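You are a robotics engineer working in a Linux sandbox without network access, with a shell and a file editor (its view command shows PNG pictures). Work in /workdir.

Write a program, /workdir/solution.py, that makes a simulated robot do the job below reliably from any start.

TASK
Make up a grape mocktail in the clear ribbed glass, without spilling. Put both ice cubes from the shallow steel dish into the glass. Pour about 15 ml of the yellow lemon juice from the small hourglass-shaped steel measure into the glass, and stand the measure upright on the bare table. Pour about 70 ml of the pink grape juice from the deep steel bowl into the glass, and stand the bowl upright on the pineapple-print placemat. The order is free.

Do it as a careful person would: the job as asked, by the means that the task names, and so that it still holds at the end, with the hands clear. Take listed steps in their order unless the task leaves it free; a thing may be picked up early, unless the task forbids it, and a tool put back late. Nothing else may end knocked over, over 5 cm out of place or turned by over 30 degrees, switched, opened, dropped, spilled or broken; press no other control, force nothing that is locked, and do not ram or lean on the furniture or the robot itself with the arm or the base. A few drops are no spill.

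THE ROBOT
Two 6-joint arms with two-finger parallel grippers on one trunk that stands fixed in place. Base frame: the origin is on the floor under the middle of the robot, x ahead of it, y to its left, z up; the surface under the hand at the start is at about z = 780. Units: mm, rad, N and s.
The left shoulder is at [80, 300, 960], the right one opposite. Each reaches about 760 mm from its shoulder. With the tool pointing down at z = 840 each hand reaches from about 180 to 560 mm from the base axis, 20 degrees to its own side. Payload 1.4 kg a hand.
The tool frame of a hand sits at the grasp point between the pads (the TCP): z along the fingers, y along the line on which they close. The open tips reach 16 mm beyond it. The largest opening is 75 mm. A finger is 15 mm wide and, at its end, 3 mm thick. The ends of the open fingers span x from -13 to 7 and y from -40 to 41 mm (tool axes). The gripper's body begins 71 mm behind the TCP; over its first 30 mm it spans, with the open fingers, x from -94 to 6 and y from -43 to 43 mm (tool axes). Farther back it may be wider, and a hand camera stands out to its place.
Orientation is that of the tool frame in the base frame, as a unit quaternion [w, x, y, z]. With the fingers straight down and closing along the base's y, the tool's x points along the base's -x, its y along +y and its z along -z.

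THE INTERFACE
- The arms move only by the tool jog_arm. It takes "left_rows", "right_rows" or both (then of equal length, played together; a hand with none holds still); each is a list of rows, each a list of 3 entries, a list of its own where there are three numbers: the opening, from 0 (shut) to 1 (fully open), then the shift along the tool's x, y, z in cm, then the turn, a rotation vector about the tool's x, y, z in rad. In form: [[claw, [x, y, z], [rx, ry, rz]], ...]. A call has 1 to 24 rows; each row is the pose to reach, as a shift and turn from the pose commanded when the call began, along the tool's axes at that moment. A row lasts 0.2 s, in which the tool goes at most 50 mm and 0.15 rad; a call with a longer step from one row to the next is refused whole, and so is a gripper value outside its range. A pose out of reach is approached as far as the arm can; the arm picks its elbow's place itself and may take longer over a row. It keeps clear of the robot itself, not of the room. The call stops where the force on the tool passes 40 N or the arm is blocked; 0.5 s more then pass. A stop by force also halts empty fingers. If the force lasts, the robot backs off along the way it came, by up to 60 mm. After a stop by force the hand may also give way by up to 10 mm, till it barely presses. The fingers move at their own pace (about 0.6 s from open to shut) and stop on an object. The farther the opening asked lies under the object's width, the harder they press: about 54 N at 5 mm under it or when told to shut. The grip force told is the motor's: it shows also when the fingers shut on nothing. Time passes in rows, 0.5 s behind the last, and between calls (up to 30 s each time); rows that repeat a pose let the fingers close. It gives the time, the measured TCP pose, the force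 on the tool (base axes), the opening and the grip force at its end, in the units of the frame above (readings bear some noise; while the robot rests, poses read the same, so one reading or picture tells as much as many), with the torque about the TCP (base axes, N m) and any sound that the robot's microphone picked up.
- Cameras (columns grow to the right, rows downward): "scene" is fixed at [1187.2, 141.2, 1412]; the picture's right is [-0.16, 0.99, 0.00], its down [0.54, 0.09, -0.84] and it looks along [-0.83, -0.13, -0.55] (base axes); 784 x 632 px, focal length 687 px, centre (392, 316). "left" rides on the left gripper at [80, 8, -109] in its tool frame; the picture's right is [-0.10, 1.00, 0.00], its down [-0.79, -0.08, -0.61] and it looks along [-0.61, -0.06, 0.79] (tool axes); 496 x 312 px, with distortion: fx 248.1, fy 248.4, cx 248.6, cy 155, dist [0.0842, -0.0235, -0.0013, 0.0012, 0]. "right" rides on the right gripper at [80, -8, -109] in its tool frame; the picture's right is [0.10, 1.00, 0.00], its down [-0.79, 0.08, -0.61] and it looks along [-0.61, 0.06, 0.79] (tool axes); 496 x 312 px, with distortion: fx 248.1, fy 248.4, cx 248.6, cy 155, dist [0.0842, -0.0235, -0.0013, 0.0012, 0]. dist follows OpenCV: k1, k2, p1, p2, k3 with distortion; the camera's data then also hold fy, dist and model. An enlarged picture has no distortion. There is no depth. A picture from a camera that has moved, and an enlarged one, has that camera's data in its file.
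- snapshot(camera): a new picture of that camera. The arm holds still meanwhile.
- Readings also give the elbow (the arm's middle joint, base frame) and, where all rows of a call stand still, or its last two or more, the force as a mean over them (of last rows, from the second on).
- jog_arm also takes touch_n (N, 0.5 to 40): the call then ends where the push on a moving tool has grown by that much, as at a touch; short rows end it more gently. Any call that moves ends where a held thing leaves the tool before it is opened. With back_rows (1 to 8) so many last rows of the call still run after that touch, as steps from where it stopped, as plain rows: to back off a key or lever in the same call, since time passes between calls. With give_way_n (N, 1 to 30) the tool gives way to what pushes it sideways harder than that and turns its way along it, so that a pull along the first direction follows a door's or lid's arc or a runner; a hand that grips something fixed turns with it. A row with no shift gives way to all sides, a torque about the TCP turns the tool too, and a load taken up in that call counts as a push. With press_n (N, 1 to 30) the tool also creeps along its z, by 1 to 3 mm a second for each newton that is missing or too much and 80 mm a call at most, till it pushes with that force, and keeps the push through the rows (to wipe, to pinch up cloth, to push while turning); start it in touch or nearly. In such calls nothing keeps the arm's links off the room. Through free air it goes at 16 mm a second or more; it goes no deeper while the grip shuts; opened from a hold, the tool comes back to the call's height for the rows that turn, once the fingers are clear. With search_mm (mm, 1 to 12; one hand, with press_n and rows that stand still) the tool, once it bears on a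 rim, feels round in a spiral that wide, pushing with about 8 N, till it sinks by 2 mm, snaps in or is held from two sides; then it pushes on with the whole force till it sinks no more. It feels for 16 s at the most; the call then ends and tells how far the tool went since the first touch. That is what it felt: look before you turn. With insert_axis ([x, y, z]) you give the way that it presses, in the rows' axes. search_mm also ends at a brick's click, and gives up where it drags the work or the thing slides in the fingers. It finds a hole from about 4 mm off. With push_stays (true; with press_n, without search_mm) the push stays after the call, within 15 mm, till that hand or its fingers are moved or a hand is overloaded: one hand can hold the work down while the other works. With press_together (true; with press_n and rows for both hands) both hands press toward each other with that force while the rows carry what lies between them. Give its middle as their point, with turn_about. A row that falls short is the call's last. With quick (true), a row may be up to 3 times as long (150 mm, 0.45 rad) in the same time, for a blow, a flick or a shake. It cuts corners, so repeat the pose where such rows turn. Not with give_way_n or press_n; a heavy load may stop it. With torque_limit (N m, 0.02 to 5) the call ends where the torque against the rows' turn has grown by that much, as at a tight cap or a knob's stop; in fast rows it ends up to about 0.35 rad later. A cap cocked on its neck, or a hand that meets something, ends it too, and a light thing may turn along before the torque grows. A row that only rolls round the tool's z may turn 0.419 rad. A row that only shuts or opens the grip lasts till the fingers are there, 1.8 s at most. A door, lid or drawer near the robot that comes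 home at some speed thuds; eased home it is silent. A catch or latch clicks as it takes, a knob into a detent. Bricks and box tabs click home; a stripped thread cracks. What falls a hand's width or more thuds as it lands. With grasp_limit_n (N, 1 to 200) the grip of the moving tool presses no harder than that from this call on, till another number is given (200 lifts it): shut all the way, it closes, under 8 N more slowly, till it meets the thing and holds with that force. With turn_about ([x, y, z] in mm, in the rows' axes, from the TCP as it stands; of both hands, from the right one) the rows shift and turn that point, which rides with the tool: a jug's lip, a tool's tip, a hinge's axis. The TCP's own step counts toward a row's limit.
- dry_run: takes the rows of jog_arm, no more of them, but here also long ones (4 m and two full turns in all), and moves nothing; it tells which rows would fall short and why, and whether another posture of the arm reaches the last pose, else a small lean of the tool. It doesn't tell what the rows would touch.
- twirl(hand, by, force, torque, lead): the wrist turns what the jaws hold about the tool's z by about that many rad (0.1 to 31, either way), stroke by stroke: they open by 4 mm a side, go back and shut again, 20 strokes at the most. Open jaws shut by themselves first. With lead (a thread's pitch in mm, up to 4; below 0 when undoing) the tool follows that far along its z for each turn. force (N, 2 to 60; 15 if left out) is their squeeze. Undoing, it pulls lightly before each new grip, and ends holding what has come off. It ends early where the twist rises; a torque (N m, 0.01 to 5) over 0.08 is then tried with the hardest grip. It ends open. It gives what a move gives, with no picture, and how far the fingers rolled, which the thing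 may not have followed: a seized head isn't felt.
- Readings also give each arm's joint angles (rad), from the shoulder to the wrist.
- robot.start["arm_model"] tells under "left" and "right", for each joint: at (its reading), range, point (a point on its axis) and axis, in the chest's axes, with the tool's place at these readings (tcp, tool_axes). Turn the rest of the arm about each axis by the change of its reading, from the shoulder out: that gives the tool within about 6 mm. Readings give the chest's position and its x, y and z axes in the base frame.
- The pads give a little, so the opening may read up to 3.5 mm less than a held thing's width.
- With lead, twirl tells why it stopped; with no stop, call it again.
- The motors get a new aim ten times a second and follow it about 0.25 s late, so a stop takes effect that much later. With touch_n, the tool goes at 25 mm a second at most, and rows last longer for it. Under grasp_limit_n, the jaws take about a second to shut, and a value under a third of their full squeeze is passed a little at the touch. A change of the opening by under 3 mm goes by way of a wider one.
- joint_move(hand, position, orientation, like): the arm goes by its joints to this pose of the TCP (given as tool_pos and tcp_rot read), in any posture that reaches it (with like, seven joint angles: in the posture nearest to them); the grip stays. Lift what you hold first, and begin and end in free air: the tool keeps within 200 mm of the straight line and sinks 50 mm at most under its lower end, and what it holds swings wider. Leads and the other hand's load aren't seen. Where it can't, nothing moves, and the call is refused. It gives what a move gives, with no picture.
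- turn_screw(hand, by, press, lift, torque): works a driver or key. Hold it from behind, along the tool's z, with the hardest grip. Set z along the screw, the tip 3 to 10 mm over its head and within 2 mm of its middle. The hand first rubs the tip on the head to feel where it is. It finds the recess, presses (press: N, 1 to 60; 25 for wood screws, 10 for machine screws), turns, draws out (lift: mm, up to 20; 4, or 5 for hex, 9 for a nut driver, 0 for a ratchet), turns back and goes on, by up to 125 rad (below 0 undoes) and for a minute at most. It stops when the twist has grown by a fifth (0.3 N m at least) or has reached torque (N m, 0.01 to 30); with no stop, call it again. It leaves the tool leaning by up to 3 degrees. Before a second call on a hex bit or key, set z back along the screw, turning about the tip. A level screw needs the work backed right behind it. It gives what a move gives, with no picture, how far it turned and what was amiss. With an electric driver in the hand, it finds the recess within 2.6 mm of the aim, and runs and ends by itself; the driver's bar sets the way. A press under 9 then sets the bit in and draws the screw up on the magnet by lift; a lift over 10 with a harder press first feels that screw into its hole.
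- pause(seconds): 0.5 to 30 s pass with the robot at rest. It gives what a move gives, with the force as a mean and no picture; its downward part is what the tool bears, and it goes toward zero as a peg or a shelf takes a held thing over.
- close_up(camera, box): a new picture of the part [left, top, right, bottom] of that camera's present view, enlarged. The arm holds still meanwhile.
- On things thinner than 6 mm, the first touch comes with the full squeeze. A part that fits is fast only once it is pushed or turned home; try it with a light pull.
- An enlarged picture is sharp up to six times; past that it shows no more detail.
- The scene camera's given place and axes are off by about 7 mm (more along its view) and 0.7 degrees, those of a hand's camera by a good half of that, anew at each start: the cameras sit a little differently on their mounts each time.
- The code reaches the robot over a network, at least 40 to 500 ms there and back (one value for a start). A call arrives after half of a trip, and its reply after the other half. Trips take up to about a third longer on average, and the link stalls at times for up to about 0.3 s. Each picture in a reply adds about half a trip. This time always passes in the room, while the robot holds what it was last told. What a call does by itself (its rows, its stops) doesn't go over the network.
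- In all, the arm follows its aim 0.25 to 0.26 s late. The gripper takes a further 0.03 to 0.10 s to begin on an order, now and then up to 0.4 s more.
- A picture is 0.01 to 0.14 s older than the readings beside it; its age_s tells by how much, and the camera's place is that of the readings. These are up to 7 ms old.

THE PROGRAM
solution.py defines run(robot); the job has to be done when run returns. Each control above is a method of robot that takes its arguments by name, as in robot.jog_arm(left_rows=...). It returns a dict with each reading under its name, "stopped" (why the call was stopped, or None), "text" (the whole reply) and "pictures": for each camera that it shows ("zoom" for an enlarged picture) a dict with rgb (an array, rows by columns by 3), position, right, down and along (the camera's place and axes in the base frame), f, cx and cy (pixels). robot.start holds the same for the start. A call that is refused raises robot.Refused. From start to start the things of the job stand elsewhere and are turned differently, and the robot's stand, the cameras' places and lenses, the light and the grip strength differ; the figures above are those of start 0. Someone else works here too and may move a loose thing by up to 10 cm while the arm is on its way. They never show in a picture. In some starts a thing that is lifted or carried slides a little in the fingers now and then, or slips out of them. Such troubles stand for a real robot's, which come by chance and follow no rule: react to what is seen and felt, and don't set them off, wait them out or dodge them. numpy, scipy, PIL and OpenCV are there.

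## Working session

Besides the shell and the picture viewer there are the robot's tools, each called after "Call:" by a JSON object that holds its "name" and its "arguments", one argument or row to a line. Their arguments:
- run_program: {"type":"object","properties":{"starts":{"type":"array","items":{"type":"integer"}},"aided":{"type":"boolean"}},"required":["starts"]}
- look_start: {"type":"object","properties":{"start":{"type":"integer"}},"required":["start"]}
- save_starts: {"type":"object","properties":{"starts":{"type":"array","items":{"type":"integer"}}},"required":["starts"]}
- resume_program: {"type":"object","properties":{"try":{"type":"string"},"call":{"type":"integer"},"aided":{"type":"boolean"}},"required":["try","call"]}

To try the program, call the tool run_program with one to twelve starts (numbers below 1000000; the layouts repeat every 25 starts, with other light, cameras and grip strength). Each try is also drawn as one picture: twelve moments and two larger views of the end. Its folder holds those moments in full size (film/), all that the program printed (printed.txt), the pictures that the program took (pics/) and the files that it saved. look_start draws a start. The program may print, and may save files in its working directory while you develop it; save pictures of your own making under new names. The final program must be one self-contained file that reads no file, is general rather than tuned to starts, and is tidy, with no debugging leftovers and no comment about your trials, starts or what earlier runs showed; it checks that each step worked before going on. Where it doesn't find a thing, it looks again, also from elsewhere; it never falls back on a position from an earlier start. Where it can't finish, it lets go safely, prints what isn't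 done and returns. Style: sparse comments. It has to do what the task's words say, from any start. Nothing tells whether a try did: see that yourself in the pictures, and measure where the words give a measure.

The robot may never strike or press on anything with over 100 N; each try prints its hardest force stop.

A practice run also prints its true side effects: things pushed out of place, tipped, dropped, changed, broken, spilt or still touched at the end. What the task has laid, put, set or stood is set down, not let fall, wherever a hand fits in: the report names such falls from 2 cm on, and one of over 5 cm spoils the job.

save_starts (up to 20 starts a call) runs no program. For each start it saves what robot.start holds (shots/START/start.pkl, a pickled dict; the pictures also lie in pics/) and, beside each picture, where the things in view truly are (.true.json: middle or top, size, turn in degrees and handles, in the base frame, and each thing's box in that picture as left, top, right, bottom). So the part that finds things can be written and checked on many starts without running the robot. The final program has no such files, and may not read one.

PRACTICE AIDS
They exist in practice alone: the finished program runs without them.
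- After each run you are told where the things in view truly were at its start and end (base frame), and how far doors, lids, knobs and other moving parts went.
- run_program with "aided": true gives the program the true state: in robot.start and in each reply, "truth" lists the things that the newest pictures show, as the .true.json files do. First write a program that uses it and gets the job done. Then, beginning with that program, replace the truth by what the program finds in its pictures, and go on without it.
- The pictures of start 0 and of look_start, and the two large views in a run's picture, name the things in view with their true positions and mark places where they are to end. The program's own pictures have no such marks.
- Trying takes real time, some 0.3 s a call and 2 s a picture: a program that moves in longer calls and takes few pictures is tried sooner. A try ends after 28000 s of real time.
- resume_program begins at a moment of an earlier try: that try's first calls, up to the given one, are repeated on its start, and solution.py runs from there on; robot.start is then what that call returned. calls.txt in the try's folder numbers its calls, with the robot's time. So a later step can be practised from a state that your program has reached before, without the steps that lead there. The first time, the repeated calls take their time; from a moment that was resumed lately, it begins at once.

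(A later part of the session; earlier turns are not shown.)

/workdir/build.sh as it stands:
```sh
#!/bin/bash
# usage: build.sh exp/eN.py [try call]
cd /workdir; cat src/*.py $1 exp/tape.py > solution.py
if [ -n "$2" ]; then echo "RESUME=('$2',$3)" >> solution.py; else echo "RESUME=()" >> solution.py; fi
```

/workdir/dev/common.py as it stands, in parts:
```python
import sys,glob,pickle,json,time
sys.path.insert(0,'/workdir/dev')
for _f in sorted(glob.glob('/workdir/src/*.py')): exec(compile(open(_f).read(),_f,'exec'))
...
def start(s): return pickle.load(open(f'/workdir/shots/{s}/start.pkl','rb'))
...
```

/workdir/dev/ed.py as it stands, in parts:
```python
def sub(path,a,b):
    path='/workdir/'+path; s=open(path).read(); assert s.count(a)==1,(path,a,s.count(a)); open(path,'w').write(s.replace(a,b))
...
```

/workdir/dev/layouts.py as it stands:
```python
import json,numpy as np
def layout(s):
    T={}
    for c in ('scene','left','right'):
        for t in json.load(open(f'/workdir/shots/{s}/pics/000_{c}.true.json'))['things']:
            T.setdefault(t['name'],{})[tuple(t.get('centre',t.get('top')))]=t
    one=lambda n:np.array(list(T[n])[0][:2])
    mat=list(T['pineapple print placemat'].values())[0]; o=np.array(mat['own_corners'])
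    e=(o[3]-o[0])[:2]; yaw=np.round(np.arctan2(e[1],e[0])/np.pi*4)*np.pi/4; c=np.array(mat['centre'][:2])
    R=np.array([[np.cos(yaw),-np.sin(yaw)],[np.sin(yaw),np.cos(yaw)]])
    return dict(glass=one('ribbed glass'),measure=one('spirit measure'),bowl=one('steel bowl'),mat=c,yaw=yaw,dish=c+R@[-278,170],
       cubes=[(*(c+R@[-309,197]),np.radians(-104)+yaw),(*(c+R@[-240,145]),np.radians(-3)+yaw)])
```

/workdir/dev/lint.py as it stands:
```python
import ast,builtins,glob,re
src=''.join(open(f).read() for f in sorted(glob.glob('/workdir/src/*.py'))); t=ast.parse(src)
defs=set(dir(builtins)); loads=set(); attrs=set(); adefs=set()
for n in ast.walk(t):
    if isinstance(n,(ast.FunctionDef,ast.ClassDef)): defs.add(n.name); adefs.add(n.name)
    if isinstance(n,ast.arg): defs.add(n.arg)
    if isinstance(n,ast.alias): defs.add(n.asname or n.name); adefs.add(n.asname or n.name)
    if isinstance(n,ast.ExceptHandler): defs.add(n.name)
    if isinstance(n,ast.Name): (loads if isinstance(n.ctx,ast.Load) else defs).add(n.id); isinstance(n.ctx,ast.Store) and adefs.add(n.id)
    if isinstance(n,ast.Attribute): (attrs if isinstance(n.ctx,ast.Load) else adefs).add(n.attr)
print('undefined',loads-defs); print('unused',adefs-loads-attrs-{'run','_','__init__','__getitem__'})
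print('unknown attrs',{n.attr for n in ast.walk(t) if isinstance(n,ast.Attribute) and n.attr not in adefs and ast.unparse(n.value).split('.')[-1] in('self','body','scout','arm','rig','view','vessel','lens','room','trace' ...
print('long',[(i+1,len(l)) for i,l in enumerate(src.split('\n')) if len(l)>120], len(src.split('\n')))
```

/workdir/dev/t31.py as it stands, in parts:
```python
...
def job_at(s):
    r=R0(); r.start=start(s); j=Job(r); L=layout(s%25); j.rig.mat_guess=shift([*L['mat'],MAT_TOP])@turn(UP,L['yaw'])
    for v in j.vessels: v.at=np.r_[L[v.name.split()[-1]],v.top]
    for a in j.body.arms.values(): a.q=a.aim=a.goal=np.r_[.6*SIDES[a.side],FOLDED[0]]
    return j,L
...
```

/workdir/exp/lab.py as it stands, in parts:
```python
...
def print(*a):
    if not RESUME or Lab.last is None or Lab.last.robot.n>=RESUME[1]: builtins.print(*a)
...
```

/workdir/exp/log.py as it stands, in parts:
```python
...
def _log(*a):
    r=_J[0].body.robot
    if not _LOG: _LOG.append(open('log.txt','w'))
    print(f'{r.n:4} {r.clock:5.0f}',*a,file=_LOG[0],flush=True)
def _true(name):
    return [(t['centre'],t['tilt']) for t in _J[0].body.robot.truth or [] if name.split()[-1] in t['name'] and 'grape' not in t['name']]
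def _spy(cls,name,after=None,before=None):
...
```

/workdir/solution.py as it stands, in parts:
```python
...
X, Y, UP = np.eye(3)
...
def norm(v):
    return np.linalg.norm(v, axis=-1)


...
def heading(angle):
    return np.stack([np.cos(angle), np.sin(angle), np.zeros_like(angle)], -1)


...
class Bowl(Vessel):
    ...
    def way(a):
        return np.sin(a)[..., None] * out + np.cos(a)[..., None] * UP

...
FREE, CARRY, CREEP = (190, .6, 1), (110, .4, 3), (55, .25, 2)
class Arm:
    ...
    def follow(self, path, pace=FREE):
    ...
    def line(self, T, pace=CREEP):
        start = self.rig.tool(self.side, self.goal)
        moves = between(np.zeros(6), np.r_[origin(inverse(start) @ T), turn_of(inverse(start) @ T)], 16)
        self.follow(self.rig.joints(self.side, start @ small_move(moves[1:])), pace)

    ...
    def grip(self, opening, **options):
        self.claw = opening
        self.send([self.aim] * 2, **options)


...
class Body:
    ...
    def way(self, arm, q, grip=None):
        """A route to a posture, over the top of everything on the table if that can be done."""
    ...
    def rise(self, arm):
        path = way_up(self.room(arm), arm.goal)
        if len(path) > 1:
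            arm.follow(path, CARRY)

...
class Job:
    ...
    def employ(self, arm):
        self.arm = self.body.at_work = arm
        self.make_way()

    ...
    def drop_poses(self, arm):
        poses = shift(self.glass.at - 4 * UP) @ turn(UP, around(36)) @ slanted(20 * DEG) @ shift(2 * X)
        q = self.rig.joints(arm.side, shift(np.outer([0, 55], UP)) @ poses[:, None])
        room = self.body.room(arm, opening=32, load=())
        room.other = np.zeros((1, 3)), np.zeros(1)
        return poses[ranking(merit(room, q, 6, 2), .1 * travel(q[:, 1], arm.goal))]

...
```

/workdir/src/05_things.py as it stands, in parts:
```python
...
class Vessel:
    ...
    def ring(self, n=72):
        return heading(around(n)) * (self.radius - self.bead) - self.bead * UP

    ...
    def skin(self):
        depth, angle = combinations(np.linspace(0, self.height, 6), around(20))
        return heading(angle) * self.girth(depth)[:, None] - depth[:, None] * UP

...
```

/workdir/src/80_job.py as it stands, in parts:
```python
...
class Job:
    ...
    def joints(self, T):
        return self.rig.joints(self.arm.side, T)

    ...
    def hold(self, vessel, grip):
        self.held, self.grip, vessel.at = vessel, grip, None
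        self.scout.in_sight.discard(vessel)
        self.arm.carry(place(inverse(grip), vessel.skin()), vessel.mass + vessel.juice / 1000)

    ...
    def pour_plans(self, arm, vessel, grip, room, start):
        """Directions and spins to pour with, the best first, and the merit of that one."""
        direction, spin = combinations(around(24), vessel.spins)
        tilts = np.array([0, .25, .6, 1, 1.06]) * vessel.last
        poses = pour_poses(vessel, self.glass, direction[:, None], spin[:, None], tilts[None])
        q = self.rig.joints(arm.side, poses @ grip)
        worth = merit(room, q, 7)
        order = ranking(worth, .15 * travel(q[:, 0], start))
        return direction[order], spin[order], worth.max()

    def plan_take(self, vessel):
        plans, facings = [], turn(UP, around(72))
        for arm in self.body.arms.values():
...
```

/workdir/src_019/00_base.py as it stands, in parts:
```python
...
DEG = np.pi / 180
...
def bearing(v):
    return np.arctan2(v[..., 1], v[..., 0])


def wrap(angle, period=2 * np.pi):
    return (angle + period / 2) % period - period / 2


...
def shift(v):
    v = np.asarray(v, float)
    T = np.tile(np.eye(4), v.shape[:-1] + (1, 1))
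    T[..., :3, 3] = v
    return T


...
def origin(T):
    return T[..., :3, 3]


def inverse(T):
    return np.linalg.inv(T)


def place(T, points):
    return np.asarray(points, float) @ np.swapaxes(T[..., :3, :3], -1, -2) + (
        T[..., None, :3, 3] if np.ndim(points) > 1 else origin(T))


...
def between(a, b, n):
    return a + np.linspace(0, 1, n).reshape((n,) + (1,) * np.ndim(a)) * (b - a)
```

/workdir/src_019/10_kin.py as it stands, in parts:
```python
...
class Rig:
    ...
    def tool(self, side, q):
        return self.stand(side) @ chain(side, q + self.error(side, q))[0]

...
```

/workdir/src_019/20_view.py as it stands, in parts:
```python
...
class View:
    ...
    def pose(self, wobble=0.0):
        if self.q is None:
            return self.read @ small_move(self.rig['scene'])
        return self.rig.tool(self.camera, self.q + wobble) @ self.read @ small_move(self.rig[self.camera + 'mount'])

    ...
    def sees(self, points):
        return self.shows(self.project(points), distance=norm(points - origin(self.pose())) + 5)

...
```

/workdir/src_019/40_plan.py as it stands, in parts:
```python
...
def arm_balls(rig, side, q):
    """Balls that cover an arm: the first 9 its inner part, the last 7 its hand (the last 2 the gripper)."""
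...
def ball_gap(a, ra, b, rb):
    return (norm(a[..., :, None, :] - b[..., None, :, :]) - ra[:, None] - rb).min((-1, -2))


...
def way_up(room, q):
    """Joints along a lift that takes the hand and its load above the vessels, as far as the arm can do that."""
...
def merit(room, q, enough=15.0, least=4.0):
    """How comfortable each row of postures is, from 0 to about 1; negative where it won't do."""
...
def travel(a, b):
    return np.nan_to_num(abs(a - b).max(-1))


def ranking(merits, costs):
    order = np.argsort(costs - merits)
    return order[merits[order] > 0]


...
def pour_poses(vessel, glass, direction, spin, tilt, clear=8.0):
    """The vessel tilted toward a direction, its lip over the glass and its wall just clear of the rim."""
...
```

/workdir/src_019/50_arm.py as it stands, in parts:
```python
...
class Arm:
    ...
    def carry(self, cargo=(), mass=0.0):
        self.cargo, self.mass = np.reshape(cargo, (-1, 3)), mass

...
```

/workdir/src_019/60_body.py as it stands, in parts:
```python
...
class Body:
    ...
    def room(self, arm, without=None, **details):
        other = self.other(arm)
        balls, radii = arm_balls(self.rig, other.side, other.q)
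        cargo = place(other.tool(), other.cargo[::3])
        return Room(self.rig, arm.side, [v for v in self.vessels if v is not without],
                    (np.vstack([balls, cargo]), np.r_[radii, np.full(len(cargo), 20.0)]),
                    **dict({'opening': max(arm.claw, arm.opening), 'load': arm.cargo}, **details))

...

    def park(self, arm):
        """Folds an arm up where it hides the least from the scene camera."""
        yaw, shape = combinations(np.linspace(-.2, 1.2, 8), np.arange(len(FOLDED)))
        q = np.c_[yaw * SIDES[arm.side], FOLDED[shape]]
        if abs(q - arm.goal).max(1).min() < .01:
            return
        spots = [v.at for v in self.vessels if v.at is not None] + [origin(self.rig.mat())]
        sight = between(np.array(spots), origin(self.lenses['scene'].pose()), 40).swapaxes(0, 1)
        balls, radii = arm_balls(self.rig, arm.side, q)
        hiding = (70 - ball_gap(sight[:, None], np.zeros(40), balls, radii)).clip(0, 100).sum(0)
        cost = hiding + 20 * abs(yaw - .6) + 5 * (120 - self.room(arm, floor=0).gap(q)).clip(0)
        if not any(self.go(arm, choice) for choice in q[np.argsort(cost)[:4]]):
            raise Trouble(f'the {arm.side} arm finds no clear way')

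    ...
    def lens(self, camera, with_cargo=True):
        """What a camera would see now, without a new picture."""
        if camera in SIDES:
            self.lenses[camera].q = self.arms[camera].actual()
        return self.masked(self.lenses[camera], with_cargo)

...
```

View /workdir/view/a.png

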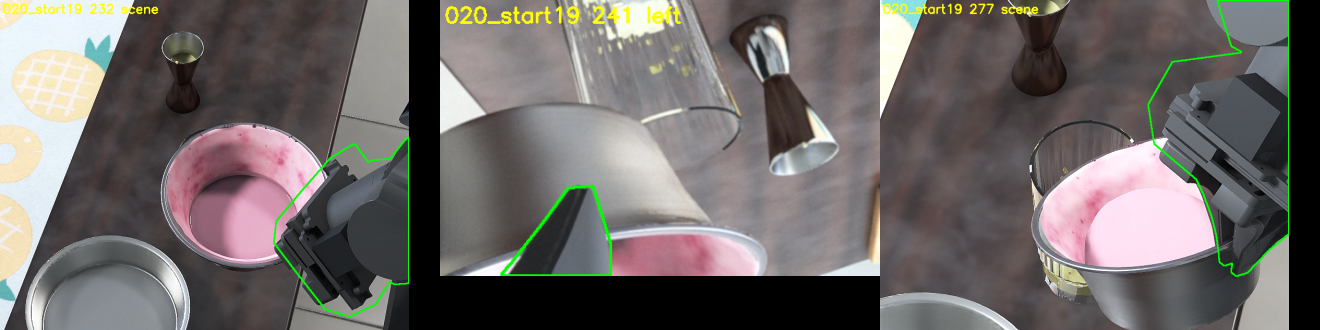

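```bash
cd /workdir; export OMP_NUM_THREADS=1; cat dev/t31.py; cat > /tmp/e.py <<'E'
import sys; sys.path.insert(0,'/workdir/dev')
from ed import sub
sub('src/60_body.py','''    def park(self, arm):
''','''    def sight_gaps(self, arm, q, spots, load=()):
        """By how much an arm in each posture clears the scene camera's line of sight to each spot."""
        sight = between(np.array(spots), origin(self.lenses['scene'].pose()), 40).swapaxes(0, 1)
        balls, radii = arm_balls(self.rig, arm.side, q)
        load = place(self.rig.tool(arm.side, q), np.reshape(load, (-1, 3)))
        return ball_gap(sight[:, None], np.zeros(40), np.hstack([balls, load]), np.r_[radii, [18] * load.shape[1]])

    def park(self, arm):
''')
sub('src/60_body.py','''        sight = between(np.array(spots), origin(self.lenses['scene'].pose()), 40).swapaxes(0, 1)
        balls, radii = arm_balls(self.rig, arm.side, q)
        hiding = (70 - ball_gap(sight[:, None], np.zeros(40), balls, radii)).clip(0, 100).sum(0)
''','''        hiding = (70 - self.sight_gaps(arm, q, spots)).clip(0, 100).sum(0)
''')
sub('src/80_job.py','''        worth = merit(room, q, 7)
        order = ranking(worth, .15 * travel(q[:, 0], start))
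''','''        worth = merit(room, q, 7)
        if worth.max() > 0:
            gaps = self.body.sight_gaps(arm, q[worth > 0, 2], self.glass.at + self.glass.ring(6), room.load)
            worth[worth > 0] *= np.interp((gaps > 0).mean(0), [0, .6], [.6, 1])
        order = ranking(worth, .15 * travel(q[:, 0], start))
''')
E
python /tmp/e.py; python dev/lint.py
```

```text
from common import *
class R0:
    Refused=Exception
def job_at(s):
    r=R0(); r.start=start(s); j=Job(r); L=layout(s%25); j.rig.mat_guess=shift([*L['mat'],MAT_TOP])@turn(UP,L['yaw'])
    for v in j.vessels: v.at=np.r_[L[v.name.split()[-1]],v.top]
    for a in j.body.arms.values(): a.q=a.aim=a.goal=np.r_[.6*SIDES[a.side],FOLDED[0]]
    return j,L
if __name__=='__main__':
  for s in map(int,sys.argv[1:]):
    j,L=job_at(s)
    for v in (j.measure,j.bowl):
        arm,grip,way,facing=j.plan_take(v); room=j.body.room(arm,v,opening=np.mean(v.widths),load=place(inverse(grip),v.skin())); q0=j.rig.joints(arm.side,shift(v.at)@facing@grip)
        d,sp,w=j.pour_plans(arm,v,grip,room,q0); allsp=v.spins; o=[]
        for x in allsp:
            v.spins=np.array([x]); w=j.pour_plans(arm,v,grip,room,q0)[2]
            if w>0: o.append(f'{x/DEG:.0f}:{w:.1f}')
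        print(s,v.name,arm.side,round(sp[0]/DEG),' '.join(o),flush=True)
undefined set()
unused set()
unknown attrs set()
long [] 1711
```

```bash
cd /workdir; export OMP_NUM_THREADS=1; cat > dev/t33.py <<'E'
from t31 import *
for s in map(int,sys.argv[1:]):
    j,L=job_at(s); o=f'{s}'
    for v in (j.measure,j.bowl):
        t=time.time(); arm,grip,way,facing=j.plan_take(v); t=time.time()-t; at=v.at; q0=j.rig.joints(arm.side,shift(v.at)@facing@grip); qp=arm.q
        j.arm=arm; j.hold(v,grip); arm.claw=0; arm.opening=np.mean(v.widths); room=j.body.room(arm)
        d,sp,w=j.pour_plans(arm,v,grip,room,q0); o+=f' | {v.name[0]} {arm.side[0]} {t:.0f}s w{w:.2f} d{wrap(d[0]-bearing(origin(j.body.lenses["scene"].pose())-j.glass.at))/DEG:4.0f}'
        Q=j.joints(pour_poses(v,j.glass,d[0],sp[0],np.array([0,v.ready,v.last]))@grip)
        for q in [way_up(room,Q[0])[-1],*Q[1:]]:
            arm.q=arm.aim=arm.goal=q; ring=j.glass.at+j.glass.ring(); P=place(arm.tool()@inverse(grip),v.skin() if v.flanks else v.ring())
            o+=' %d%d/%d'%tuple(min(9,int(10*x)) for x in (j.body.lens('scene').sees(ring).mean(),j.body.lens(arm.side).sees(ring).mean(),j.body.lens('scene',False).sees(P).mean()))
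        arm.carry(); arm.q=arm.aim=arm.goal=qp; v.at=at; arm.opening=75
    print(o,flush=True)
E
python dev/t33.py $(seq 0 12) > /tmp/a.txt & python dev/t33.py $(seq 13 24) > /tmp/b.txt; wait; cat /tmp/a.txt /tmp/b.txt
```

```text
0 | m r 0s w1.04 d 105 96/6 74/6 64/6 | b r 2s w1.10 d -75 90/8 70/8 70/8
1 | m r 0s w1.03 d  82 96/7 74/6 74/6 | b r 1s w1.09 d-128 60/8 50/8 50/8
2 | m r 0s w1.07 d  78 96/7 74/6 74/5 | b r 2s w1.10 d -87 90/8 60/7 62/6
3 | m r 0s w1.06 d  77 96/7 74/6 74/5 | b r 1s w1.10 d  77 90/8 70/8 60/8
4 | m l 0s w0.99 d -89 96/7 74/7 64/6 | b l 2s w1.10 d -74 90/8 70/8 60/8
5 | m l 0s w1.06 d  75 95/7 74/6 74/6 | b l 1s w1.09 d -90 90/8 70/8 60/8
6 | m l 0s w1.07 d -64 96/7 74/7 74/5 | b l 1s w1.10 d 116 70/8 50/7 50/7
7 | m r 0s w1.06 d 163 56/4 54/3 24/2 | b r 2s w1.10 d -32 90/8 70/8 60/8
8 | m r 0s w1.07 d  96 96/6 74/6 64/6 | b l 2s w1.09 d  36 90/8 80/8 60/8
9 | m r 0s w1.04 d -33 95/8 74/8 84/6 | b l 2s w1.10 d  72 90/9 70/8 60/8
10 | m r 0s w1.07 d  55 96/8 74/7 74/5 | b r 1s w1.10 d  55 90/8 70/8 60/8
11 | m r 0s w1.06 d 128 85/5 64/4 53/4 | b l 1s w1.10 d  68 90/8 70/8 70/8
12 | m r 0s w0.91 d 177 26/2 34/1 14/2 | b r 1s w1.10 d -18 90/8 70/8 60/7
13 | m l 0s w0.88 d  81 95/7 74/6 74/5 | b r 2s w1.09 d -39 90/8 70/8 60/8
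14 | m r 0s w1.07 d -87 95/7 74/6 64/6 | b r 2s w1.10 d 108 90/8 60/8 60/8
15 | m l 0s w1.01 d   7 96/8 84/7 64/0 | b r 2s w1.10 d  67 90/6 70/4 00/4
16 | m r 0s w1.03 d-114 97/4 64/2 45/2 | b r 1s w1.07 d-114 70/3 50/2 10/5
17 | m r 0s w1.07 d  58 96/8 84/7 74/5 | b r 1s w1.10 d  58 90/8 70/8 60/8
18 | m r 0s w0.76 d -35 95/8 75/7 74/6 | b r 1s w1.10 d 115 80/8 50/7 50/7
19 | m r 0s w1.06 d  18 96/8 74/7 54/4 | b r 1s w1.08 d  48 90/8 70/8 60/8
20 | m r 0s w1.06 d -72 95/7 84/6 74/5 | b r 2s w1.10 d -72 90/8 70/8 60/8
21 | m r 0s w1.07 d  98 96/6 74/5 64/5 | b r 1s w1.10 d -82 90/8 60/8 60/7
22 | m l 0s w1.06 d  20 95/8 84/7 64/4 | b l 1s w1.08 d  20 90/8 70/8 60/8
23 | m r 0s w0.74 d -88 95/7 75/7 64/6 | b l 2s w1.10 d  17 90/8 80/8 60/8
24 | m r 0s w1.06 d  62 96/7 74/6 74/5 | b l 2s w1.10 d   2 90/8 80/8 60/8
```

```bash
cd /workdir; export OMP_NUM_THREADS=1; python - <<'E'
import sys; sys.path.insert(0,'/workdir/dev')
from layouts import layout
tab={s:[float(x) for x in (*layout(s%25)['glass'],*layout(s%25)['bowl'])] for s in range(29,41)}
open('exp/faults.py','w').write('''

# ---- development only: injected faults ----
_TAB=%r
_F={29:('drop',1,.3),30:('drop',1,.55),31:('drop',2,.75),32:('drop',1,1.),33:('drop',2,0.),34:('off','drop_cube','glass'),35:('off','pour','glass'),
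    36:('off','pour','glass'),37:('off','take',None),38:('off','take',None),39:('stop',),40:('off','take_cube','dish')}
_S={}
def _setup(o,s,r):
    t={x['name']:x.get('centre') for x in r.start['truth']}; key=np.r_[t['ribbed glass'][:2],t['steel bowl'][:2]]
    k=min(_TAB,key=lambda k:norm(np.array(_TAB[k])-key)); _S.clear(); _S.update(f=_F[k],n=0,done=set(),rng=np.random.default_rng(k)); print('fault',k,_F[k])
_spy(Job,'__init__',_setup)
def _before(name):
    def f(s,*a):
        F=_S['f']
        if F[0]=='off' and F[1]==name:
            key=getattr(a[0],'name','') if a else ''
            if key in _S['done']: return
            _S['done'].add(key); v=getattr(s,F[2]) if F[2] else a[0]
            for _ in range(99):
                d=heading(_S['rng'].uniform(0,7))*_S['rng'].uniform(25,90)
                if all(norm((v.at+d-w.at)[:2])>v.radius+w.radius+25 for w in s.vessels if w is not v and w.at is not None): break
            v.at=v.at+d; _log('FAULT off',v.name,d)
            if name=='take_cube':
                for c in a[0]: c[:3,3]+=d
        if F[0]=='drop' and name=='drop_cube':
            _S['n']+=1
            if _S['n']==F[1]:
                arm=s.arm; s.employ(arm); s.body.rise(arm); q=way_up(s.body.room(arm),s.joints(shift(55*UP)@s.drop_poses(arm)[0]))[-1]; p=s.body.way(arm,q)
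                arm.follow(p[:int(len(p)*F[2])+1],CARRY); arm.grip(31); arm.grip(0); _log('FAULT drop',origin(arm.tool()),_true('cube'))
        if F[0]=='stop' and name=='take_cube' and not _S['done']:
            _S['done'].add(1); _S['stop']=1
    return f
for _n in ('take_cube','drop_cube','take','pour'): _spy(Job,_n,None,_before(_n))
def _press(arm,op,**k):
    if _S.pop('stop',0):
        _log('FAULT press'); arm.line(shift(-75*UP)@arm.tool(),(25,.1,1))
_spy(Arm,'grip',None,_press)
_spy(Arm,'regain',lambda o,s,l:_log('regained',s.q,s.aim))
'''%tab)
E
./build.sh "exp/log.py exp/faults.py"; python -c "
import ast;ast.parse(open('solution.py').read())"
```

```text
(no output)
```

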